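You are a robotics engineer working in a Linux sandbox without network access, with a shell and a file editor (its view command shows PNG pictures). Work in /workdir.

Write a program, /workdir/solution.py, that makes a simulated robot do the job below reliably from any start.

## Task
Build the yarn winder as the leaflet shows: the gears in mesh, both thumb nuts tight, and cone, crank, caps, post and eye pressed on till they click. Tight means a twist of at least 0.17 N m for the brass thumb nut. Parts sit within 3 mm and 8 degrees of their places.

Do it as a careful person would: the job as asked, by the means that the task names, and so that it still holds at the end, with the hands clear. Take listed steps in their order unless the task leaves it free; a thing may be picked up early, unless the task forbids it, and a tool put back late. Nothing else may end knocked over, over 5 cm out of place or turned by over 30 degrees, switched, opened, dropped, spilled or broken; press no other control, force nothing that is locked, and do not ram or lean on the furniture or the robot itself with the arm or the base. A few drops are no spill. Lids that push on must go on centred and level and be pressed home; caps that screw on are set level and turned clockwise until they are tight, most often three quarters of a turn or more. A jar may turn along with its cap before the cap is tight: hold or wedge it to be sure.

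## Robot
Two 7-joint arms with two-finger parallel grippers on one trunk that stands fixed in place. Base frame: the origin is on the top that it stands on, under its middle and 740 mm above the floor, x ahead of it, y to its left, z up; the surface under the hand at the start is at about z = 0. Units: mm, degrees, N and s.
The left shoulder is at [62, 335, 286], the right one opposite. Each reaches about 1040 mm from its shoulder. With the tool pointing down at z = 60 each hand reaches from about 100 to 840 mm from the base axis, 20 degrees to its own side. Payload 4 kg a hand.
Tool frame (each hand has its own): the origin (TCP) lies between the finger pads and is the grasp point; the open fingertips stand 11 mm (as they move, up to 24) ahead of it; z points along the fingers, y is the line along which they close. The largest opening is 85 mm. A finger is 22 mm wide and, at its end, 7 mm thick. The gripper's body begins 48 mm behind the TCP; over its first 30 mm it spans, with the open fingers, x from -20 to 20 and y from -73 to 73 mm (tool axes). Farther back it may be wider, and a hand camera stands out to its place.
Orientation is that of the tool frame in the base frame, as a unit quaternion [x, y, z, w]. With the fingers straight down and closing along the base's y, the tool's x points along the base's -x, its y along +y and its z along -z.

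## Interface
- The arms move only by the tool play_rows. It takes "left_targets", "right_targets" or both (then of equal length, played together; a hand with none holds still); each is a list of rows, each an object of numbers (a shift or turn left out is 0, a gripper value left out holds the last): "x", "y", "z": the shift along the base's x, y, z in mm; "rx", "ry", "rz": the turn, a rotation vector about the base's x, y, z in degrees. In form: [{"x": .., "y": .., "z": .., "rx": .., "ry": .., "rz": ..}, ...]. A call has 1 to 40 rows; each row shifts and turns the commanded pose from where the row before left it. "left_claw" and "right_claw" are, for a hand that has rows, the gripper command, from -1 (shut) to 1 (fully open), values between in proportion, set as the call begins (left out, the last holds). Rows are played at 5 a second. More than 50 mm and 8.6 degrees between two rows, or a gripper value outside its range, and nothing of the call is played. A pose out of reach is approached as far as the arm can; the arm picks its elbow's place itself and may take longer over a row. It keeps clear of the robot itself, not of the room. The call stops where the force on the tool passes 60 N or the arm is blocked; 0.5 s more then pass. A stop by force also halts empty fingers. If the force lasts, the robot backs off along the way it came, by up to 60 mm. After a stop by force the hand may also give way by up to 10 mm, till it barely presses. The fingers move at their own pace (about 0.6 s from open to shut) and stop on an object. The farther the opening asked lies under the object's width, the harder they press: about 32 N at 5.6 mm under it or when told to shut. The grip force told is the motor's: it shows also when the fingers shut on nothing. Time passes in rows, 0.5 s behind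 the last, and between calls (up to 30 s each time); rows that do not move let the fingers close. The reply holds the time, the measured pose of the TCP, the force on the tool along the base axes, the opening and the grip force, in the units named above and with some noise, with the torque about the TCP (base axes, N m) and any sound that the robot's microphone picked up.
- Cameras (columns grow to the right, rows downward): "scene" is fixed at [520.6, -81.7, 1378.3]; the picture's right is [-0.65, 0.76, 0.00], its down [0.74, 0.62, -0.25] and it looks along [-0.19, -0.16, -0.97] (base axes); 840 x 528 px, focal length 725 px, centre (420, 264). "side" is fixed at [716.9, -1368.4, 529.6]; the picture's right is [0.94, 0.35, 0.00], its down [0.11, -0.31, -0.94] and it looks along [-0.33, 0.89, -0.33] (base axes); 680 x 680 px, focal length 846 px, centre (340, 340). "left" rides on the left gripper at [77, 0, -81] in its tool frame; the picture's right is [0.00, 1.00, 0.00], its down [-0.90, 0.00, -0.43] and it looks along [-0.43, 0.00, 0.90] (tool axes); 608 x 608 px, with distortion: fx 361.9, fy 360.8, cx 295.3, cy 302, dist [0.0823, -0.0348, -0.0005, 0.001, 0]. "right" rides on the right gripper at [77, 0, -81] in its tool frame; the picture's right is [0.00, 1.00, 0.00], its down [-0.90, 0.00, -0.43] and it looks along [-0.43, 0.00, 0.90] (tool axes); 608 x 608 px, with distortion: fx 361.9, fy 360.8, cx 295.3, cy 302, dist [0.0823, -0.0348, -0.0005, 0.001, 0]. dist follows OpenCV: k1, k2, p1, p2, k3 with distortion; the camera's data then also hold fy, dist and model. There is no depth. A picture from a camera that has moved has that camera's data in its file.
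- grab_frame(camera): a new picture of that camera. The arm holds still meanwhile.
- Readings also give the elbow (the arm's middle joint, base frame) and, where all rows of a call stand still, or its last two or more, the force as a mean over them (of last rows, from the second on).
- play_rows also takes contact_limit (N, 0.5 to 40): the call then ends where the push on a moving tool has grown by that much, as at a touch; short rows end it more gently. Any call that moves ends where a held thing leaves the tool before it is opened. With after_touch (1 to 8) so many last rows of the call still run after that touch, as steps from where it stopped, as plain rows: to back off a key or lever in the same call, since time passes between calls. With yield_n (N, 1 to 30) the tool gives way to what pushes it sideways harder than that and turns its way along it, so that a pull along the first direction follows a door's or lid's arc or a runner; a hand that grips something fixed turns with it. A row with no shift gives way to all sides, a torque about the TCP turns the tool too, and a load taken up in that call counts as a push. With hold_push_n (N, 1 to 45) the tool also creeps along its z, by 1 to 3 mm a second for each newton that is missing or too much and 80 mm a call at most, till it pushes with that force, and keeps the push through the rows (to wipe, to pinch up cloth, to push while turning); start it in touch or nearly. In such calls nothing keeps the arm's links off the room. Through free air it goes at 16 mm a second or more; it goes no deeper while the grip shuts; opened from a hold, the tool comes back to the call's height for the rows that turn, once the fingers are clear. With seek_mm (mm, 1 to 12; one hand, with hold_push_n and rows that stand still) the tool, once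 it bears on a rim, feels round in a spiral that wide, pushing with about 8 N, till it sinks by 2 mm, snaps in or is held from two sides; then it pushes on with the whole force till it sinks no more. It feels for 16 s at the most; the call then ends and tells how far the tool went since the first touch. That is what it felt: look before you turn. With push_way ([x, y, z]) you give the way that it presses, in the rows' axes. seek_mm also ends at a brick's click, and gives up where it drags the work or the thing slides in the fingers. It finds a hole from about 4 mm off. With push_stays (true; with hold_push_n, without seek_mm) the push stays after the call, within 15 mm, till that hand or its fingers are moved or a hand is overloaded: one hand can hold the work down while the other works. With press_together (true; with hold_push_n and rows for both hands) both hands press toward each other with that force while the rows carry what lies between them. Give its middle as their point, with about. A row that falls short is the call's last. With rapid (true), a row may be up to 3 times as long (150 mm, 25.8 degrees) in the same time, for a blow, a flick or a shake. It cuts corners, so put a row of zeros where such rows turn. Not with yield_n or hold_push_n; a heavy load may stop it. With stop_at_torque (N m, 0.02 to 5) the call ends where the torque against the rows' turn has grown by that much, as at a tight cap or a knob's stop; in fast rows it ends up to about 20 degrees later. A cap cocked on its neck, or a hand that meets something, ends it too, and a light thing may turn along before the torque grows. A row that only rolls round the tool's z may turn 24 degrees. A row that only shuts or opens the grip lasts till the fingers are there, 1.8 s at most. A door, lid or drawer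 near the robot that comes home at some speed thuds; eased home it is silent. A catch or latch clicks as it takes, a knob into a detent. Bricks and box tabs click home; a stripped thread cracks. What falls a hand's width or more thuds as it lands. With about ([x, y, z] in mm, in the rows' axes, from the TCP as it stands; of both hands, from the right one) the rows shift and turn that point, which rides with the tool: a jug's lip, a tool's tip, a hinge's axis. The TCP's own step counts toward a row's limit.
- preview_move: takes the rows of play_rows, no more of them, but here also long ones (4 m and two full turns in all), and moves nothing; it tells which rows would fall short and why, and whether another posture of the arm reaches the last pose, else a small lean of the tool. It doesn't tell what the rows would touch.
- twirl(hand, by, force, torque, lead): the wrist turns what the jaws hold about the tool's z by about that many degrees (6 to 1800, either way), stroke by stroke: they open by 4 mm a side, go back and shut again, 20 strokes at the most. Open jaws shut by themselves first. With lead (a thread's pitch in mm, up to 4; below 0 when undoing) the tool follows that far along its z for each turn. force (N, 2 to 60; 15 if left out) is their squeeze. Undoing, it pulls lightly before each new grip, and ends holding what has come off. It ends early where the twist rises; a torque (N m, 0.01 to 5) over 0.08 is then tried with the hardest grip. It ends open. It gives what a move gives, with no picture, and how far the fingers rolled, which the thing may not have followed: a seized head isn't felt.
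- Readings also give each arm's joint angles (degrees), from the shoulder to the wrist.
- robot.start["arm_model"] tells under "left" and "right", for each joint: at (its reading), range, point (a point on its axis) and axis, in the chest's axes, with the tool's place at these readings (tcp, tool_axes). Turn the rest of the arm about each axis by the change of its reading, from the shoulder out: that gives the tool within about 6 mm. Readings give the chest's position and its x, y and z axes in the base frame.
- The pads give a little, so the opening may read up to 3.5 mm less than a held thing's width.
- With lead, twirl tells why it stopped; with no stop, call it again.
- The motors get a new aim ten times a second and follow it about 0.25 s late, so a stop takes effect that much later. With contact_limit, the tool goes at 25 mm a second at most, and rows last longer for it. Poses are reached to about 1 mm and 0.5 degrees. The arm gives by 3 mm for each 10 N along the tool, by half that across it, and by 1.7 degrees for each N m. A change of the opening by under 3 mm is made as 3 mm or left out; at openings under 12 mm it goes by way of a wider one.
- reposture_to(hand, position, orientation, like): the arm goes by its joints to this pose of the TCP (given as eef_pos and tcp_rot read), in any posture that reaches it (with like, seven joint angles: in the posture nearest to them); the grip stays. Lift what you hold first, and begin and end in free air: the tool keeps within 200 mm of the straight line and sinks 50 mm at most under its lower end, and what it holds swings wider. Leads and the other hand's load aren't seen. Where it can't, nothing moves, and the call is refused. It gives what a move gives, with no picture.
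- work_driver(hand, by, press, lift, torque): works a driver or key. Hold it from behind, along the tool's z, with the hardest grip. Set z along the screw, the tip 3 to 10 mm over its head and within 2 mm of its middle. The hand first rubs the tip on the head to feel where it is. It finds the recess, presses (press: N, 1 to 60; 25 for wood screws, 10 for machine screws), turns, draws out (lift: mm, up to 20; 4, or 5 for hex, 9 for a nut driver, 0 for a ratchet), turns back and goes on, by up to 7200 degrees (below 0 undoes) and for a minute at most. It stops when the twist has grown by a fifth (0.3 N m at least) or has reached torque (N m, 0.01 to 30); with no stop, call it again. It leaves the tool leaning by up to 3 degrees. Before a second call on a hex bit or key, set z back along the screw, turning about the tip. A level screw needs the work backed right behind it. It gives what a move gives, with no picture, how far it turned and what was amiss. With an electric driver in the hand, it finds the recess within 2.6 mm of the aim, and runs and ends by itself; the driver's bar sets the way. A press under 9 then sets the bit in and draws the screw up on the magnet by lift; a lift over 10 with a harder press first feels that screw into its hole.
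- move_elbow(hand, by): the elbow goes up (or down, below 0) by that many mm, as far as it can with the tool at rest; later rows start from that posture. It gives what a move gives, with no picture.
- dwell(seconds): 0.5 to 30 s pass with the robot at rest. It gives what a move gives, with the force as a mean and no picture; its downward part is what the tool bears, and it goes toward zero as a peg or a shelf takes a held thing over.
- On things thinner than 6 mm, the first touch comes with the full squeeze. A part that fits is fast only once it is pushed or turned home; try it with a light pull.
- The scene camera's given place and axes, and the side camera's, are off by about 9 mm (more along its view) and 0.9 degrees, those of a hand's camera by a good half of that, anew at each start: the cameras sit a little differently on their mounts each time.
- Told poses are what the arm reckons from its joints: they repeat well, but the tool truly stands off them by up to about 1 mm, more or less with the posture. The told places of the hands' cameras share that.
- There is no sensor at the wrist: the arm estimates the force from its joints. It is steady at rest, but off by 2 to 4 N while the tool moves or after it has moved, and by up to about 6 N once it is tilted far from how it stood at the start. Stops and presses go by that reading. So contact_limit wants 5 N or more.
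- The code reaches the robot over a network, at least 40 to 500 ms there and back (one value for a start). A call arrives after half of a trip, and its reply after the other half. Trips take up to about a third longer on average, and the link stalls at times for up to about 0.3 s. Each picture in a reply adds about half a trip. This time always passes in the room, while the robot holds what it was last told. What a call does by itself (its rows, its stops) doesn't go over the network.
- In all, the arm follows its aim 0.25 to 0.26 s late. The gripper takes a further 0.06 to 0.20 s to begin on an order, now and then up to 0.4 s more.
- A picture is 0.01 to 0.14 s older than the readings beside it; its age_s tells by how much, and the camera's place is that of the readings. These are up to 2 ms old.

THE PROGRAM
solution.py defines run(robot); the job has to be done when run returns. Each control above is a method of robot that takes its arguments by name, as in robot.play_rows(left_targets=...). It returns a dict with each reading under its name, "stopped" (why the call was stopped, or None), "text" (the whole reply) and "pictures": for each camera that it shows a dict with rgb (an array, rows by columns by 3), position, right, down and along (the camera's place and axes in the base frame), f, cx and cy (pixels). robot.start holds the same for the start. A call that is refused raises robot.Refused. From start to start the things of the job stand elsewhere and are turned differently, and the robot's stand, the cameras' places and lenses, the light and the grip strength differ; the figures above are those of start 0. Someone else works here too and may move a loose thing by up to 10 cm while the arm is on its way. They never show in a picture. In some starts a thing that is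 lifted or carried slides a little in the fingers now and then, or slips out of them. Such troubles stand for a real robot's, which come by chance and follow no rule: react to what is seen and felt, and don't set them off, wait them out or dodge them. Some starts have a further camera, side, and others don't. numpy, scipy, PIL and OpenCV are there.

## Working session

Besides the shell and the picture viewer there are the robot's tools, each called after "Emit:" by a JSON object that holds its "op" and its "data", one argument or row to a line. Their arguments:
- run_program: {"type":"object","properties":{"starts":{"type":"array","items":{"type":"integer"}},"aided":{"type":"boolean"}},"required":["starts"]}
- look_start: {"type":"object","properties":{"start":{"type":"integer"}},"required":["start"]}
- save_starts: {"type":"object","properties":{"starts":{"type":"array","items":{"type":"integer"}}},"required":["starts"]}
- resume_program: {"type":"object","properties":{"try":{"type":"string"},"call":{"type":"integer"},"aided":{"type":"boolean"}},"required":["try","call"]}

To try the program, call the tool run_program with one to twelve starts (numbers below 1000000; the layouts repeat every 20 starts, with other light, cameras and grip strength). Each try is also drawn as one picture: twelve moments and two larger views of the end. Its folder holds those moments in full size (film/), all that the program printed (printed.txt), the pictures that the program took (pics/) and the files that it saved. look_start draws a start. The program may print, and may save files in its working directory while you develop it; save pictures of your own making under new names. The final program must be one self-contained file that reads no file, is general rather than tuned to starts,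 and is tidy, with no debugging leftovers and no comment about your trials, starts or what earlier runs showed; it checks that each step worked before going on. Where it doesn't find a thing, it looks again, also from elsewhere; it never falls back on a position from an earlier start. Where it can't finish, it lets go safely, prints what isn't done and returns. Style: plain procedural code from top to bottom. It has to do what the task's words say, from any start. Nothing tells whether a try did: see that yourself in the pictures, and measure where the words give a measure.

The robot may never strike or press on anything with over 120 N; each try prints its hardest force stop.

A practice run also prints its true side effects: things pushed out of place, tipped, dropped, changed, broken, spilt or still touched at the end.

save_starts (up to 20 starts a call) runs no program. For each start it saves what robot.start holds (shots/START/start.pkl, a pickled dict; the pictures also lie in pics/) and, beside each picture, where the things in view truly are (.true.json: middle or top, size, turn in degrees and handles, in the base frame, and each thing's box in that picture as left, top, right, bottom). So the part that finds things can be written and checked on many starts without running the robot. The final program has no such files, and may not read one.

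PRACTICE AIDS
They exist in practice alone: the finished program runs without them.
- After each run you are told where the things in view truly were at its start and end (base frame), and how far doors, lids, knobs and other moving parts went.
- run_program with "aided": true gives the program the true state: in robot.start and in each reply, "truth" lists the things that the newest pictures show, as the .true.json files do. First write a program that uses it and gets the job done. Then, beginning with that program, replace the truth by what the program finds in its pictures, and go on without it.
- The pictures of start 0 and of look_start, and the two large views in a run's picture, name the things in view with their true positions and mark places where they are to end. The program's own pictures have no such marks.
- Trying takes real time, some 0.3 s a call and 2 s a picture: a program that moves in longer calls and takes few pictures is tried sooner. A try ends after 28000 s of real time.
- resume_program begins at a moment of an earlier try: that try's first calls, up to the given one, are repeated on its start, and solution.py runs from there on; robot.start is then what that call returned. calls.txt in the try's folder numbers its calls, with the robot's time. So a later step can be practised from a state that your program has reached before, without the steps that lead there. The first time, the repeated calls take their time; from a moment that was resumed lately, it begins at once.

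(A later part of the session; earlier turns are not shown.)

```bash
cd /workdir && cat src/a_head.py src/d_arms.py src/e_motion.py
```

```text
"""Builds the yarn winder of the leaflet with two arms and their hand cameras.

Lengths are in mm and angles in degrees. A pose is a 4 x 4 matrix in the robot's frame.
The frame of a part has its origin in the middle of its underside and z up, as it is built in.
The frame of the winder's base has x from the post to the crank and y toward the leaflet.
"""
import itertools
from types import SimpleNamespace as Record

import cv2
import numpy as np
from numpy.linalg import inv, norm
from scipy.spatial.distance import cdist
from scipy.spatial.transform import Rotation

HANDS = ("left", "right")
world = Record()


class Setback(Exception):
    """Something did not go as planned; the step is looked at anew."""


# ---------------------------------------------------------------- geometry

def pose(shift=(0, 0, 0), turn=(0, 0, 0)):
    T = np.eye(4)
    T[:3, :3] = cv2.Rodrigues(np.radians(np.array(turn, float)))[0]
    T[:3, 3] = shift
    return T


def spin(angle):
    return pose(turn=(0, 0, angle))


def raised(T, height):
    return pose((0, 0, height)) @ T


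def backed(T, distance):
    return T @ pose((0, 0, -distance))


def apply(T, points):
    return np.asarray(points, float) @ T[:3, :3].T + T[:3, 3]


def unit(v):
    return v / np.maximum(norm(v, axis=-1, keepdims=True), 1e-9)


def wrap(angle, period=360):
    return (angle + period / 2) % period - period / 2


def heading(v):
    return np.degrees(np.arctan2(v[1], v[0]))


def lean(T):
    return np.degrees(np.arccos(np.clip(T[2, 2], -1, 1)))


def step_between(A, B):
    """The shift and the turn from pose A to pose B, along the robot's axes."""
    turn = Rotation.from_matrix(B[:3, :3] @ A[:3, :3].T).as_rotvec(degrees=True)
    return np.r_[B[:3, 3] - A[:3, 3], turn]


def stepped(T, step):
    return pose(T[:3, 3] + step[:3], step[3:]) @ pose(-T[:3, 3]) @ T


def line(A, B, shift=20.0, turn=6.0):
    """Evenly spaced poses after A, up to B."""
    step = step_between(A, B)
    count = int(max(norm(step[:3]) / shift, norm(step[3:]) / turn)) + 1
    return [stepped(A, step * (i + 1) / count) for i in range(count)]


def pointing(point, yaw, tilt=0):
    """A tool pose with the fingers down. At a tilt below zero the camera is on the upper side."""
    return pose(point) @ spin(yaw) @ pose(turn=(0, 180 - tilt, 0))
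# ---------------------------------------------------------------- the arms and their room

def tool(hand):
    turn = Rotation.from_quat(world.now[hand + "_tcp_rot"]).as_rotvec(degrees=True)
    return pose(world.now[hand + "_eef_pos"], turn)


def joints(hand):
    return np.array(world.now[hand + "_joint angles"], float)


def opening(hand):
    return world.now[hand + "_gripper_width"]


def other_hand(hand):
    return HANDS[1 - HANDS.index(hand)]


def read_arm(start, hand):
    model, chest = start["arm_model"][hand], np.array(start["chest position"])
    arm = Record(at=np.array(model["at"]), limits=np.array(model["range"]), points=np.array(model["point"]) + chest,
                 axes=unit(np.array(model["axis"])), tcp=np.array(model["tcp"]) + chest,
                 tool_axes=np.array(model["tool_axes"]).T)
    points, axes, tools = forward(arm, np.zeros((1, 7)))
    arm.signs = np.sign(np.where(np.arange(7) % 2, axes[0, :, 1], axes[0, :, 2]))
    arm.stretched = tools[0, :3, :3]
    arm.lengths = np.diff(points[0, [1, 3, 5, 7], 2])
    arm.shoulder = np.r_[points[0, 0, :2], points[0, 1, 2]]
    return arm


def forward(arm, Q):
    """For rows of joint angles: the joints' points and the TCP, the joints' axes, and the tool poses."""
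    R, shift = np.tile(np.eye(3), (len(Q), 1, 1)), np.zeros((len(Q), 3))
    angles = np.radians(Q - arm.at)[:, :, None, None]
    points, axes = [], []
    for i in range(7):
        points.append(R @ arm.points[i] + shift)
        axes.append(R @ arm.axes[i])
        K = np.cross(np.eye(3), arm.axes[i])
        R = R @ (np.eye(3) + np.sin(angles[:, i]) * K + (1 - np.cos(angles[:, i])) * (K @ K))
        shift = points[-1] - R @ arm.points[i]
    points.append(R @ arm.tcp + shift)
    tools = np.tile(np.eye(4), (len(Q), 1, 1))
    tools[:, :3, :3], tools[:, :3, 3] = R @ arm.tool_axes, points[-1]
    return np.stack(points, axis=1), np.stack(axes, axis=1), tools


def converge(arm, Q, T):
    """Corrects joint angles till they give pose T; also tells which of them do."""
    for _ in range(5):
        points, axes, tools = forward(arm, Q)
        turn = Rotation.from_matrix(T[:3, :3] @ tools[:, :3, :3].transpose(0, 2, 1)).as_rotvec()
        miss = np.c_[T[:3, 3] - points[:, 7], 300 * turn]
        J = np.concatenate([np.cross(axes, points[:, 7:] - points[:, :7]), 300 * axes], axis=2)
        Q = Q + np.degrees(J @ np.linalg.solve(J.transpose(0, 2, 1) @ J + 100 * np.eye(6), miss[..., None]))[..., 0]
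    return wrap(Q), norm(miss, axis=1) < 2


def ball_joint(R, flipped):
    angles = np.degrees(np.c_[np.arctan2(R[:, 1, 2], R[:, 0, 2]), np.arccos(np.clip(R[:, 2, 2], -1, 1)),
                              np.arctan2(R[:, 2, 1], -R[:, 2, 0])])
    return angles * (1, -1, 1) + (180, 0, 180) if flipped else angles


def joint_room(arm, Q):
    return np.minimum(Q - arm.limits[:, 0], arm.limits[:, 1] - Q)


def strain(arm, Q):
    """How awkward postures are: near a joint's limit, stretched out, or twisted."""
    room = joint_room(arm, Q)
    twists = np.maximum(40 - room[:, ::2], 0).sum(axis=1) + 0.15 * np.abs(Q[:, [2, 4]]).sum(axis=1)
    return twists + 2 * np.maximum(15 - room[:, 1::2], 0).sum(axis=1) + np.maximum(35 - Q[:, 3], 0)


def postures(hand, T):
    """The postures with the elbow up that give tool pose T, the easiest first."""
    arm = world.arms[hand]
    upper, lower, wrist = arm.lengths
    span = T[:3, 3] - T[:3, 2] * wrist - arm.shoulder
    length = norm(span)
    if not 230 < length < upper + lower - 8:
        return np.zeros((0, 7))
    ahead = span / length
    up = unit(np.array([0, 0, 1]) - ahead * ahead[2])
    along = (upper ** 2 - lower ** 2 + length ** 2) / (2 * length)
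    swing = np.radians([1, -20, 20, -40, 40])[:, None]
    elbow = along * ahead + np.sqrt(upper ** 2 - along ** 2) * (np.cos(swing) * up + np.sin(swing) * np.cross(ahead, up))
    hinge = unit(np.cross(elbow, span - elbow))
    first, second = (np.stack([np.cross(hinge, z), hinge, z], axis=2) for z in (unit(elbow), unit(span - elbow)))
    bend = np.degrees(np.arccos(np.sum(first[:, :, 2] * second[:, :, 2], axis=1)))
    last = second.transpose(0, 2, 1) @ T[:3, :3] @ arm.stretched.T
    Q = np.vstack([np.c_[ball_joint(first, i), bend, ball_joint(last, j)] for i in (0, 1) for j in (0, 1)])
    Q, exact = converge(arm, Q * arm.signs, T)
    Q = Q[exact & (joint_room(arm, Q).min(axis=1) > 3)]
    return Q[np.argsort(strain(arm, Q))]


def fingertip(width):
    """How far the fingertips stand ahead of the TCP at an opening."""
    return np.sqrt(57.5 ** 2 - (max(width, 11) / 2 - 5.5) ** 2) - 33


def box(x, y, z, rounding=0.0):
    """A box between bounds, with its edges along z rounded: middle, half sizes and rounding."""
    bounds = np.array([x, y, z], float)
    return np.r_[bounds.mean(axis=1), np.abs(bounds[:, 1] - bounds[:, 0]) / 2, rounding]


def finger_boxes(width):
    tip = fingertip(width)
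    layers = ((11, 7.5, tip - 9, tip), (11, 13, tip - 38, tip - 7), (14, 22, tip - 38, tip - 23), (14, 33, -58, tip - 34))
    return [box((-x, x), (side * width / 2, side * (width / 2 + thick)), (low, high))
            for side in (-1, 1) for x, thick, low, high in layers]


def hand_boxes(width):
    links = 62 + width * 11 / 85
    return np.array(finger_boxes(width) + [
        box((-20, 20), (-links, links), (-90, -48)), box((-38, 38), (-45, 45), (-100, -70), 36),
        box((-40, 40), (-40, 40), (-240, -95), 40), box((-52, 52), (-52, 52), (-360, -230), 52),
        box((-56, -30), (-19, 19), (-128, -79)), box((63, 100), (-19, 19), (-122, -78)),
        box((35, 70), (-10, 10), (-130, -100)), box((0, 82), (-46, 46), (-175, -128), 20)])


def part_boxes(kind):
    corners = SHAPES[kind].corners
    low, high = corners.min(axis=0), corners.max(axis=0)
    round_part = norm(corners[:, :2], axis=1).max() < 1.1 * high[0]
    return np.array([box(*zip(low, high), high[0] * round_part)])


def lowest(boxes, T, normal):
    """The least extent of boxes at pose T along a direction."""
    n = normal @ T[:3, :3]
    half = boxes[:, 3:6] - boxes[:, 6:] * (1, 1, 0)
    return np.min(boxes[:, :3] @ n - half @ np.abs(n) - boxes[:, 6] * norm(n[:2])) + normal @ T[:3, 3]


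def clearance(boxes, T, cloud):
    """The distance, up to 30, from boxes at pose T to a cloud of points and to the wall."""
    local = (cloud - T[:3, 3]) @ T[:3, :3]
    low, high = (boxes[:, :3] - boxes[:, 3:6]).min(axis=0), (boxes[:, :3] + boxes[:, 3:6]).max(axis=0)
    local = local[np.all((local > low - 30) & (local < high + 30), axis=1)]
    outside = np.maximum(np.abs(local[:, None] - boxes[:, :3]) - boxes[:, 3:6] + boxes[:, 6:] * (1, 1, 0), 0)
    distance = np.hypot(np.maximum(np.hypot(outside[..., 0], outside[..., 1]) - boxes[:, 6], 0), outside[..., 2])
    return min(distance.min(initial=30), lowest(boxes, T, world.wall[:3]) + world.wall[3])


def above_table(boxes, T):
    return lowest(boxes, T, np.array([0, 0, 1.0]))


def obstacles(*ignored):
    return np.vstack([apply(thing.T, SHAPES[thing.kind].cloud) for thing in all_but(*ignored) if not thing.hand])


def add_thing(kind, T):
    world.things.append(Record(kind=kind, T=T, hand=None))
    return world.things[-1]


def note_room():
    """Keeps what stands tall, for the arms' links to stay off."""
    cloud = obstacles()
    world.tall, world.postures = cloud[cloud[:, 2] > 180][::4], {}


def links(hand, q):
    """Points along the arm from the shoulder to the fingers."""
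    points = forward(world.arms[hand], q[None])[0][0, [1, 3, 5, 7]]
    return np.vstack([np.linspace(a, b, 6) for a, b in zip(points, points[1:])])


def links_are_free(hand, q):
    points = links(hand, q)[3:13]
    return np.min(points @ world.wall[:3]) + world.wall[3] > 55 and cdist(points, world.tall).min() > 58


def easiest_posture(hand, T):
    """The easiest posture for pose T that keeps the links off the room, or None."""
    key = (hand, (T * (50, 50, 50, 0.5)).round().astype(int).tobytes())
    if key not in world.postures:
        world.postures[key] = next((q for q in postures(hand, T)[:4] if links_are_free(hand, q)), None)
    return world.postures[key]
# ---------------------------------------------------------------- moving

def command(control, **arguments):
    """Calls a control of the robot and keeps its readings. Returns why it stopped early, or None."""
    world.now = getattr(world.robot, control)(**arguments)
    world.calls += 1  #D
    world.clicks += any(sound in world.now["text"].partition("heard:")[2] for sound in ("snap", "click"))
    if world.now["stopped"] and "as much as was asked" not in world.now["stopped"]: log("   stopped:", control, world.now["stopped"])  #D
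    if "sound" in world.now["text"] or "heard" in world.now["text"]: log("   SOUND", said())  #D
    for thing in world.things:
        if thing.hand:
            thing.T = tool(thing.hand) @ thing.in_hand
            if opening(thing.hand) < 0.6 * thing.width:
                lose(thing)
                world.odds_of_a_fall = 0.9
                raise Setback(f"the {thing.kind} slipped out of the fingers")
    return world.now["stopped"]


def lose(part):
    """Takes a part off the map and notes where to begin the search for it."""
    world.things, world.last_seen = all_but(part), part.T[:3, 3]


def held_by(hand):
    return next((thing for thing in world.things if thing.hand == hand), None)


def as_rows(steps):
    return [dict(zip(("x", "y", "z", "rx", "ry", "rz"), map(float, step))) for step in steps]


def play(hand, steps, width=None, **options):
    """Plays steps of the tool, with the jaws told to go to a width. Returns why it stopped early, or None."""
    if width is not None:
        options[hand + "_claw"] = float(np.clip(width / 42.5 - 1, -1, 1))
    for i in range(0, len(steps), 40):
        stopped = command("play_rows", **{hand + "_targets": as_rows(steps[i:i + 40])}, **options)
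        if stopped:
            return stopped
    return None


def still(count):
    return [np.zeros(6)] * count


def steps_along(start, poses):
    """The fewest allowed steps through a dense list of poses."""
    steps, reached, previous = [], start, start
    for T in poses:
        step = step_between(reached, T)
        if norm(step[:3]) > 45 or norm(step[3:]) > 8.3:
            steps.append(step_between(reached, previous))
            reached = previous
        previous = T
    return steps + [step_between(reached, previous)]


def go_straight(hand, goal, width=None, pace=30, **options):
    start = tool(hand)
    poses = [start] + line(start, goal, pace, 8)
    return play(hand, [step_between(a, b) for a, b in zip(poses, poses[1:])], width, **options)


def set_jaws(hand, width):
    play(hand, still(1), width)


def room_at(hand, T, cloud, width):
    """How much room the hand and its load have at pose T."""
    boxes, load = hand_boxes(width), held_by(hand)
    room = min(clearance(boxes, T, cloud), above_table(boxes, T) + 3)
    if load:
        boxes, at = part_boxes(load.kind), T @ load.in_hand
        room = min(room, clearance(boxes, at, cloud), above_table(boxes, at) + 3)
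    return room


def joint_path(hand, q1, q2):
    count = int(np.abs(q2 - q1).sum() / 2) + 2
    Q = np.linspace(q1, q2, count)
    return Q, list(forward(world.arms[hand], Q)[2])


def over(hand, T, height, style):
    """A pose at a height over T. From style 1 on the fingers point down, and in style 2 it is in easy reach."""
    outward = (T[:3, 3] - world.arms[hand].shoulder) * (1, 1, 0)
    shift = unit(outward) * (np.clip(norm(outward), 330, 520) - norm(outward)) * (style > 1)
    turn = unit(np.cross(T[:3, 2], (0, 0, -1))) * (180 - lean(T)) * (style > 0)
    return stepped(T, np.r_[shift[:2], max(height - T[2, 3], 0), turn])


def posture_from(hand, q, T):
    """The posture that grows out of q on a short way to pose T, or None where that meets a joint's end."""
    arm, Q = world.arms[hand], q[None]
    for between in line(forward(arm, Q)[2][0], T, 120, 30):
        Q, exact = converge(arm, Q, between)
    return Q[0] if exact[0] and joint_room(arm, Q).min() > -4 and abs(Q[0, 6] - q[6]) < 180 else None


def routes(hand, goal):
    """Yields ways to the goal as lists of legs: up, across with the joints turning evenly, and down."""
    start, arm, tried = tool(hand), world.arms[hand], []
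    step = step_between(start, goal)
    if norm(step[:3]) < 200 and norm(step[3:]) < 50:
        yield [line(start, goal, 10, 2)]
    heights = [max(start[2, 3], goal[2, 3])]
    heights += [z for z in (110, 150, 200, 250, 310, 380) if z > heights[0] + 15]
    for style, height in itertools.product(range(3), heights):
        ends = np.array([over(hand, T, height, style) for T in (start, goal)])
        if any(np.abs(ends - earlier).max() < 0.05 for earlier in tried):
            continue
        tried.append(ends)
        first, last = posture_from(hand, joints(hand), ends[0]), postures(hand, ends[1])
        if first is None or not len(last):
            continue
        for q in last[np.argsort(strain(arm, last) + 0.3 * np.abs(last - first).sum(axis=1))][:2]:
            Q, across = joint_path(hand, first, q)
            if all(links_are_free(hand, between) for between in Q[::10]) and posture_from(hand, q, goal) is not None:
                across = [raised(T, max(height - T[2, 3], 0)) for T in across[1:-1]] + [ends[1]]
                yield [line(start, ends[0], 10, 2), across, line(ends[1], goal, 10, 2)]


def is_free(hand, legs, cloud, width):
    poses = [T for leg in legs for T in leg]
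    ends = [(T, room_at(hand, T, cloud, width)) for T in (tool(hand), poses[-1])]
    for T in poses[::2]:
        needed = min([18] + [room - 2 + 0.1 * norm(T[:2, 3] - end[:2, 3]) for end, room in ends])
        if room_at(hand, T, cloud, width) < needed:
            return False
    return True


def is_in_reach(hand, steps):
    """Asks the robot whether it can follow the steps."""
    poses = list(itertools.accumulate(steps, stepped, initial=tool(hand)))
    poses = [poses[i] for i in np.unique(np.linspace(0, len(steps), 41).round().astype(int))]
    rows = as_rows([step_between(a, b) for a, b in zip(poses, poses[1:])])
    text = world.robot.preview_move(**{hand + "_targets": rows})["text"]
    world.calls += 1  #D
    if "short" in text: log("   preview:", text[:300])  #D
    return "short" not in text


def is_at(hand, goal):
    step = step_between(tool(hand), goal)
    return norm(step[:3]) < 5 and norm(step[3:]) < 3


def follow_route(hand, goal, width):
    cloud, tries = obstacles(), 0
    for legs in routes(hand, goal):
        if not is_free(hand, legs, cloud, max(opening(hand), width or 0)):
            continue
        steps, start = [], tool(hand)
        for leg in legs:
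            if norm(step_between(start, leg[-1])) > 0.01 or len(leg) > 1:
                steps += steps_along(start, leg) + still(1)
            start = leg[-1]
        if not steps:
            return True
        if is_in_reach(hand, steps):
            play(hand, steps, width)
            return is_at(hand, goal)
        tries += 1
        if tries == 5:
            break
    return False


def change_posture(hand, goal):
    """Takes the arm, high up, into the easiest posture for a pose above the goal."""
    high = over(hand, goal, 330, 2)
    q = easiest_posture(hand, high)
    if q is None or not follow_route(hand, over(hand, tool(hand), 330, 2), None):
        return False
    log("   reposture", hand, q.round())  #D
    try:
        command("reposture_to", hand=hand, position=high[:3, 3].tolist(), like=q.tolist(),
                orientation=Rotation.from_matrix(high[:3, :3]).as_quat().tolist())
    except world.robot.Refused as e:
        log("   refused", e)  #D
        return False
    return True


def travel(hand, goal, width=None):
    """Takes the tool to a pose in free air. Tells whether it got there."""
    q = easiest_posture(hand, goal)
    if q is None:
        return False
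    world.last_hand = hand
    make_way(other_hand(hand), np.vstack([links(hand, between) for between in np.linspace(joints(hand), q, 5)]))
    return follow_route(hand, goal, width) or (change_posture(hand, goal) and follow_route(hand, goal, width))


def make_way(hand, points):
    """Parks an idle arm if it is near the points that the other arm is about to pass."""
    def distance(q):
        return cdist(links(hand, q)[2:], points).min()

    now = distance(joints(hand))
    if now > 250:
        return
    shoulder, cloud, choices = world.arms[hand].shoulder, obstacles(), []
    for azimuth, (radius, height) in itertools.product(range(-60, 141, 20), ((430, 340), (300, 430))):
        T = pose(shoulder * (1, 1, 0)) @ spin(azimuth * np.sign(shoulder[1])) @ pointing((radius, 0, height), 180)
        q = easiest_posture(hand, T)
        if q is not None and distance(q) > now + 20 and room_at(hand, T, cloud, 85) >= 25:
            choices.append((min(distance(q), 330) + 0.1 * (radius - abs(azimuth - 80)), T))
    for _, T in sorted(choices, key=lambda choice: -choice[0])[:8]:
        if follow_route(hand, T, None):
            return
```

```bash
cd /workdir && cat src/g_plan.py src/h_handle.py dev/debug.py dev/xlib.py
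```

```text
# ---------------------------------------------------------------- choosing hands and grasps

def hold(z, width, depth, yaws=None, x=0.0):
    """A place to grip a part: how wide it is there, how far the fingertips pass it, and the yaws unless it is round."""
    return Record(point=np.array([x, 0, z]), width=width, depth=depth, yaws=yaws, endwise=False)


def endwise(length, depth, x=0.0):
    """A grip on top and bottom of a part that lies on its side."""
    return Record(point=np.array([x, 0, length / 2]), width=length, depth=depth, yaws=(90, -90), endwise=True)


HOLDS = {
    "bush": [hold(15, 12.6, 7)],
    "pinion": [hold(44, 20, 9)],
    "double gear": [hold(29, 20, 6)],
    "drive gear": [hold(44, 20, 9)],
    "spacer": [hold(22, 16, 8)],
    "bridge": [hold(4, 32, 7, (0, 180))],
    "nut": [hold(9, 25, 6)],
    "platter": [hold(19, 23.8, 6)],
    "cone": [hold(50, 33.5, 8), hold(59, 32, 8), endwise(77.7, 8)],
    "green cap": [hold(7, 26.8, 5)],
    "crank": [hold(7, 28, 5.5, (0, 180), x=-3), hold(31, 7.7, 7, x=CRANK_PIN), endwise(13, 6, x=5)],
    "grip": [hold(13, 19.8, 7)],
    "end cap": [hold(6, 16, 4)],
    "post": [hold(79, 13.8, 9, (0, 90, 180, 270))],
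    "eye": [hold(8, 14, 6, (90, 270)), hold(22.8, 17, 6, (0, 180)), endwise(31.3, 5)],
}
GAP = 14


def grasps(kind, T, tilts):
    """Ways to grip a part that rests at T: records with the hold and the tool's pose in the part's frame."""
    result = []
    for rank, place in enumerate(HOLDS[kind]):
        level = heading(T[2, :2])
        yaws = place.yaws or (range(0, 360, 15) if abs(T[2, 2]) > 0.97 else (level, level + 180))
        boxes, tip = hand_boxes(place.width), fingertip(place.width)
        for yaw, tilt in itertools.product(yaws, tilts):
            aim = pointing(place.point, yaw, tilt)
            if place.endwise:
                aim, tilt = pose(place.point) @ spin(level + tilt) @ pose(turn=(yaw, 0, 0)), 90
            if abs((T @ aim)[2, 1]) > 0.2 or lean(T @ aim) < 117:
                continue
            side = 5 * np.sign((T @ aim)[2, 0]) * (lean(T @ aim) < 170)
            for shift, depth in ((0, place.depth), (0, 0.75 * place.depth), (side, 5), (side, 3)):
                G = aim @ pose((shift, 0, depth - tip))
                if above_table(boxes, T @ G) > 1.3:
                    result.append(Record(hold=place, G=G, tilt=tilt, cost=30 * rank + 3 * (place.depth - depth)))
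                    break
    return result


def stand_off(kind, grasp):
    """How far back from a grasp the fingers are clear of the part, and the camera sees it well."""
    return max(55, 20 + fingertip(grasp.hold.width) - apply(inv(grasp.G), SHAPES[kind].corners)[:, 2].min())


def effort(hand, poses, width, cloud, least_room=3.0):
    """What it costs to have the hand at these poses; infinite where it has no room or can't reach."""
    if any(hand == barred and norm(step_between(poses[0], T)) < 12 for barred, T in world.barred):
        return np.inf
    boxes = hand_boxes(width)
    room = min(clearance(boxes, T, cloud) for T in poses)
    if room < least_room or min(above_table(boxes, T) for T in poses) < 1:
        return np.inf
    Q = []
    for T in (poses[0], poses[-1]):
        Q.append(easiest_posture(hand, T))
        if Q[-1] is None:
            return np.inf
    crowding = max(430 - norm(poses[0][:2, 3] - world.arms[other_hand(hand)].shoulder[:2]), 0)
    return strain(world.arms[hand], np.array(Q)).max() + 4 * max(14 - room, 0) + 0.7 * crowding


def effort_on_table(hand, kind, T, grasp, cloud):
    """The cost of taking up, or setting down, a part at T."""
    own = apply(T, SHAPES[kind].cloud)
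    poses = [backed(T @ grasp.G, stand_off(kind, grasp) * share) for share in (0, 0.3, 0.6, 1)]
    if min(clearance(hand_boxes(grasp.hold.width + gap), poses[0], own) for gap in (4, GAP)) < 0.8:
        return np.inf
    return grasp.cost + effort(hand, poses, grasp.hold.width + GAP, cloud)


def seat_of(step):
    below = world.built[step.on].T if step.on in world.built else seat_of(step_for(step.on))
    return below @ step.place


def best_seat(hand, step, G, width, cloud):
    """Of the turns of the part that are alike in its seat, the easiest for this grasp: its cost and the turn."""
    seat = seat_of(step)
    turns = np.arange(0, 360, step.alike)
    if step.alike < 90:
        across = heading(world.base.T[:3, 0]) - heading((seat @ G)[:3, 1]) + 90
        turns = across + turns + (0 if step.fit != "thread" else step.sweep / 2)
    if step.fit == "thread":
        turns = turns[[0, len(turns) // 2]]
    best = (np.inf, 0)
    for turn in turns:
        T = seat @ spin(turn) @ G
        cost = effort(hand, [raised(T, height) for height in (0, 20, 40, 70)], width + 8, cloud, 1.5)
        if step.sweep and cost < np.inf:
            swept = T @ spin(step.sweep)
            cost = max(cost, effort(hand, [swept], width + 8, cloud, 1.5))
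            if cost < np.inf and abs(easiest_posture(hand, swept)[6] - easiest_posture(hand, T)[6]) > 150:
                continue
        best = min(best, (cost, turn))
    return best


def direct_plan(step, part, T, seat_costs):
    """The easiest way to take the part from T straight to its seat: cost, hand and grasp."""
    best = (np.inf, None, None)
    if lean(T) > 10:
        return best
    cloud = obstacles(part)
    for hand, grasp in itertools.product(HANDS, grasps(part.kind, T, [0])):
        key = (hand, grasp.cost, round(heading(grasp.G[:3, 1])) % 360 * (step.alike >= 90))
        if key not in seat_costs:
            seat_costs[key] = best_seat(hand, step, grasp.G, grasp.hold.width, cloud)[0]
        cost = seat_costs[key] + 25 * (hand != world.last_hand)
        if cost < best[0]:
            cost += effort_on_table(hand, part.kind, T, grasp, cloud)
            best = (cost, hand, grasp) if cost < best[0] else best
    return best


def free_spots(part, hand):
    """Empty places on the mat, those first that are roomy and handy."""
    grid = np.array([(x, y, 0) for x in range(-350, 351, 25) for y in range(-260, 111, 25) if not -185 < y < -115])
    spots = apply(world.room, grid)
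    cloud = obstacles(part)[::3]
    room = np.array([norm(cloud[:, :2] - spot[:2], axis=1).min() for spot in spots])
    room -= norm(SHAPES[part.kind].corners[:, :2], axis=1).max()
    reach = np.array([np.abs(norm(spots[:, :2] - world.arms[h].shoulder[:2], axis=1) - 470) for h in HANDS])
    cost = (np.maximum(reach[HANDS.index(hand)] - 90, 0) + 0.4 * np.maximum(reach - 150, 0).sum(axis=0)
            + 3 * np.maximum(70 - room, 0) + 0.15 * norm(grid, axis=1) + 40 * (grid[:, 1] < -150))
    chosen = []
    for i in np.argsort(cost):
        if room[i] > 22 and len(chosen) < 14 and all(norm(spots[i] - spot) > 55 for spot in chosen):
            chosen.append(spots[i])
    return chosen


def places_to_set_down(part, hand, grasp, attitude):
    """Yields poses where this hand can set the part down in an attitude, the easiest turns at each spot first."""
    cloud = obstacles(part)
    for spot in free_spots(part, hand):
        options = [pose(spot) @ spin(yaw) @ attitude for yaw in range(0, 360, 20)]
        costs = [effort_on_table(hand, part.kind, T, grasp, cloud) for T in options]
        yield from (options[i] for i in np.argsort(costs)[:2] if costs[i] < np.inf)


def attitude_of(T):
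    return pose((0, 0, T[2, 3])) @ pose(-T[:3, 3]) @ T


def ways_to_take(part, cloud):
    """All grasps on a loose part that have room and are in reach, as cost, hand and grasp, the easiest first."""
    ways = []
    for hand, grasp in itertools.product(HANDS, grasps(part.kind, part.T, range(-180, 180, 15))):
        slant = 180 - lean(part.T @ grasp.G)
        cost = effort_on_table(hand, part.kind, part.T, grasp, cloud) + 0.02 * (slant ** 2 + min(abs(grasp.tilt), 90) ** 2)
        if cost < np.inf:
            ways.append((cost, hand, grasp))
    return sorted(ways, key=lambda way: way[0])


def detour_plan(part):
    """A way to set the part down better, upright and in good reach if that can be done: hand, grasp and pose."""
    ways, seat_costs, second_best = ways_to_take(part, obstacles(part)), {}, None
    upright = {}
    for _, hand, grasp in ways:
        if above_table(hand_boxes(grasp.hold.width), grasp.G) > 1.3:
            upright.setdefault((hand, grasp.tilt), grasp)
    for (hand, _), grasp in list(upright.items())[:8]:
        for T in itertools.islice(places_to_set_down(part, hand, grasp, np.eye(4)), 16):
            if direct_plan(step_for(part.kind), part, T, seat_costs)[0] < np.inf:
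                return hand, grasp, T
            second_best = second_best or (hand, grasp, T)
    if second_best:
        return second_best
    for _, hand, grasp in ways[:12]:
        side = grasp.G[:3, 2] * (-1, -1, 0) + 1e-3 * grasp.G[:3, 0]
        attitude = lying(part.kind, heading(side)) if lean(part.T) > 150 else attitude_of(part.T)
        for T in places_to_set_down(part, hand, grasp, attitude):
            return hand, grasp, T
    return None


def parts_in_the_way(part):
    """The loose parts near one that has no room for a grasp, those first whose going alone would help."""
    near = [other for other in all_but(part, *world.built.values())
            if other.kind in HOLDS and norm(other.T[:2, 3] - part.T[:2, 3]) < 200]
    near.sort(key=lambda other: norm(other.T[:2, 3] - part.T[:2, 3]))
    if not ways_to_take(part, obstacles(part, *near)):
        return []
    return sorted(near, key=lambda other: not ways_to_take(part, obstacles(part, other)))
# ---------------------------------------------------------------- taking and setting down

def reach(hand, goal, width=None, work=None):
    """Travels to a pose; where that fails, the pose of the work there is not planned again."""
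    if not travel(hand, goal, width):
        world.barred.append((hand, goal if work is None else work))
        raise Setback(f"the {hand} arm found no way")


def grip(part, hand, grasp):
    """Goes in along the fingers and shuts them on a part."""
    goal, before = part.T @ grasp.G, tool(hand)
    go_straight(hand, goal, contact_limit=10)
    if is_at(hand, goal):
        set_jaws(hand, 0)
    log("grip", part.kind, hand, "tilt", grasp.tilt, step_between(goal, tool(hand)), readings(hand))  #D
    if not -4 < opening(hand) - grasp.hold.width < 3:
        set_jaws(hand, grasp.hold.width + GAP)
        go_straight(hand, before)
        raise Setback(f"the grip on the {part.kind} failed")
    in_hand = inv(tool(hand)) @ part.T
    part.in_hand = pose((0, -apply(in_hand, grasp.hold.point)[1], 0)) @ in_hand
    part.hand, part.width, part.grasp = hand, grasp.hold.width, grasp


def take(part, hand, grasp):
    """Looks at a part from close by, grips it and lifts it. Leaves it if it stands other than was planned for."""
    distance, planned = stand_off(part.kind, grasp), part.T @ grasp.G
    reach(hand, backed(planned, distance), grasp.hold.width + GAP, planned)
    view = photograph(hand)
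    look_at_loose_part(part, view)
    keep("take_" + part.kind, view, part.T[:3, 3], 150, 2)  #D
    if norm(step_between(planned, part.T @ grasp.G)) > 9:
        return False
    go_straight(hand, backed(part.T @ grasp.G, distance - 12), grasp.hold.width + GAP)
    grip(part, hand, grasp)
    go_straight(hand, raised(tool(hand), 35))
    return True


def look_at_held_part(part, view):
    """Measures how a part sits in the fingers, where it may have slid or swung."""
    frame = view.tool @ pose(apply(part.in_hand, part.grasp.hold.point))
    T, score = fit_thing(part, [view], (1, 0.4, 0.3, 0, 0, 2), frame=frame, reaches=(4, 2, 1.5))
    first = step_between(part.in_hand, inv(view.tool) @ T), score  #D
    best = 1.12 * score
    for slide, swing in ((0, 0), (4, 0), (-4, 0), (0, 8), (0, -8), (0, 18), (0, -18), (9, 0)):
        start = frame @ pose((0, 0, slide), (0, swing, 0)) @ inv(frame) @ part.T
        other, other_score = fit_thing(part, [view], (3, 0.4, 3, 0, 6, 5), start, frame=frame, reaches=(9, 5, 3, 2, 1.5))
        if not slide and not swing: second = step_between(part.in_hand, inv(view.tool) @ other), other_score  #D
        other_score -= 0.006 * np.degrees(np.arccos(min(other[:3, 2] @ part.T[:3, 2], 1)))
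        if other_score > best:
            T, best = other, other_score
    log("in hand", part.kind, "tight", first[0], "%.2f" % first[1], "loose", second[0], "%.2f" % second[1], *(["USED", step_between(part.in_hand, inv(view.tool) @ T), "%.2f" % best] if best > 1.12 * score else []))  #D
    part.T, part.in_hand = T, inv(view.tool) @ T


def let_go(part, gap=GAP):
    hand, part.hand = part.hand, None
    set_jaws(hand, part.width + gap)


def set_down(part, T):
    """Stands a held part on the table at pose T."""
    hand = part.hand
    reach(hand, raised(T, 30) @ inv(part.in_hand), work=T @ part.grasp.G)
    view = photograph(hand)
    look_at_held_part(part, view)
    keep("down_" + part.kind, view, part.T[:3, 3], 150, 2)  #D
    goal = T @ inv(part.in_hand)
    goal = raised(goal, max(2.5 - above_table(hand_boxes(part.width), goal), 0))
    go_straight(hand, raised(goal, 8))
    go_straight(hand, raised(goal, -2), pace=3, contact_limit=5)
    log("set down", part.kind, step_between(T, part.T), readings(hand))  #D
    let_go(part)
    part.T = T
    go_straight(hand, backed(tool(hand), stand_off(part.kind, part.grasp)))


def put_aside(part):
    """Sets a held part down at a free place, upright if its grasp allows."""
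    grasp = Record(**{**vars(part.grasp), "G": inv(part.in_hand)})
    usable = sorted(attitudes(part.kind), key=lambda attitude: (lean(attitude) > 1, -lean(attitude @ grasp.G)))
    for attitude in usable:
        for T in itertools.islice(places_to_set_down(part, part.hand, grasp, attitude), 6):
            if travel(part.hand, raised(T, 30) @ grasp.G):
                return set_down(part, T)
    raise Setback(f"there is no place to set the {part.kind} down")


def move_to_better_place(part):
    """Stands a part up in good reach, or else clears a neighbour away from it."""
    plan = detour_plan(part)
    for other in [] if plan else parts_in_the_way(part):
        plan = detour_plan(other)
        if plan:
            part = other
            break
    if not plan:
        raise Setback(f"no hand can get at the {part.kind}")
    hand, grasp, T = plan
    log("detour", part.kind, hand, grasp.tilt, fmt(part.T), "to", fmt(T))  #D
    if take(part, hand, grasp):
        set_down(part, T)


def fetch(step):
    """Gets a part for the step into a hand that can build it in."""
    for _ in range(8):
        seat_costs = {}
        plans = [direct_plan(step, part, part.T, seat_costs) + (part,) for part in loose_parts(step.kind)]
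        cost, hand, grasp, part = min(plans, key=lambda plan: plan[0])
        if cost == np.inf:
            move_to_better_place(part)
        elif take(part, hand, grasp):
            return part
    raise Setback(f"the {step.kind} could not be brought to hand")
import time as _time, pickle as _pickle
np.set_printoptions(precision=2, suppress=True, linewidth=200)
def log(*a):
    with open('log.txt','a') as f: print(f"[{world.now['time']:.0f}s c{world.calls} p{len(world.shots)}]", *a, file=f)
def fmt(T):
    return f"({T[0,3]:.1f},{T[1,3]:.1f},{T[2,3]:.1f}) yaw {heading(T[:3,0]):.1f} lean {lean(T):.1f}"
def overlay(view, things, centre=None, half=100, zoom=3):
    c = np.array([304, 304]) if centre is None else np.round(project(view, np.array(centre, float))).astype(int)
    M = np.float32([[zoom, 0, (half - c[0]) * zoom], [0, zoom, (half - c[1]) * zoom]])
    im = cv2.warpAffine(view.rgb, M, (int(2 * half * zoom), int(2 * half * zoom)), flags=cv2.INTER_CUBIC)
    if things:
        for p in visible_edges(view, things, [])[1]:
            cv2.circle(im, tuple(np.round(((p - c + half) * zoom) * 16).astype(int)), 12, (255, 0, 0), -1, cv2.LINE_AA, 4)
    return im
def keep(name, view, centre=None, half=100, zoom=3):
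    cv2.imwrite(f"o{len(world.shots):03d}_{name.replace(' ','_')}.jpg", overlay(view, world.things, centre, half, zoom)[..., ::-1], [1, 92])
def readings(hand):
    r = world.now
    return f"F {r.get(hand+'_mean force', r[hand+'_ft_force'])} M {r[hand+'_torque']} w {r[hand+'_gripper_width']} g {r[hand+'_grip_force']}"
def said():
    return ' | '.join(l for l in world.now['text'].split('\n') if not l.startswith(('left_', 'right_', 'chest', 'time', 'left joints', 'right joints')))
def dump_shots():
    _pickle.dump([{k: x for k, x in vars(v).items() if k in ('name','told','lens','dist','rgb','tool','opening','tag','truth')} for v in world.shots], open('shots.pkl', 'wb'))
LIMIT = [260, 2500]
def note_shot(view, reply):
    view.truth = reply.get('truth'); world.shots.append(view)
    if len(world.shots) > LIMIT[0] or world.calls > LIMIT[1]: raise KeyboardInterrupt('dev budget')
def save_state(name):
    _pickle.dump({k:v for k,v in vars(world).items() if k not in('robot','shots','now','postures','first_views')}, open(f'state_{name.replace(" ","_")}.pkl','wb')); log('STATE', name, len(world.shots)+world.calls)
_run = run
def run(robot):
    t0 = _time.time()
    try: _run(robot)
    finally:
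        log('END real %.0f cpu %.0f' % (_time.time() - t0, _time.process_time()))
        if DUMP: dump_shots()
DUMP = True
def thing(kind, T):
    t = Record(kind=kind, T=T, hand=None, in_hand=None, lost=False); world.things.append(t); return t
def load_state(robot):
    import base64, zlib
    d = _pickle.loads(zlib.decompress(base64.b64decode(STATE))); d.pop('P', None); vars(world).update(d); world.robot = robot; world.now = robot.start; world.shots = []; world.calls = 0; world.postures = {}
def save_state(name):
    _pickle.dump({k:v for k,v in vars(world).items() if k not in('robot','shots','now','postures')}, open(f'state_{name.replace(" ","_")}.pkl','wb')); log('STATE', name, len(world.shots)+world.calls)
```

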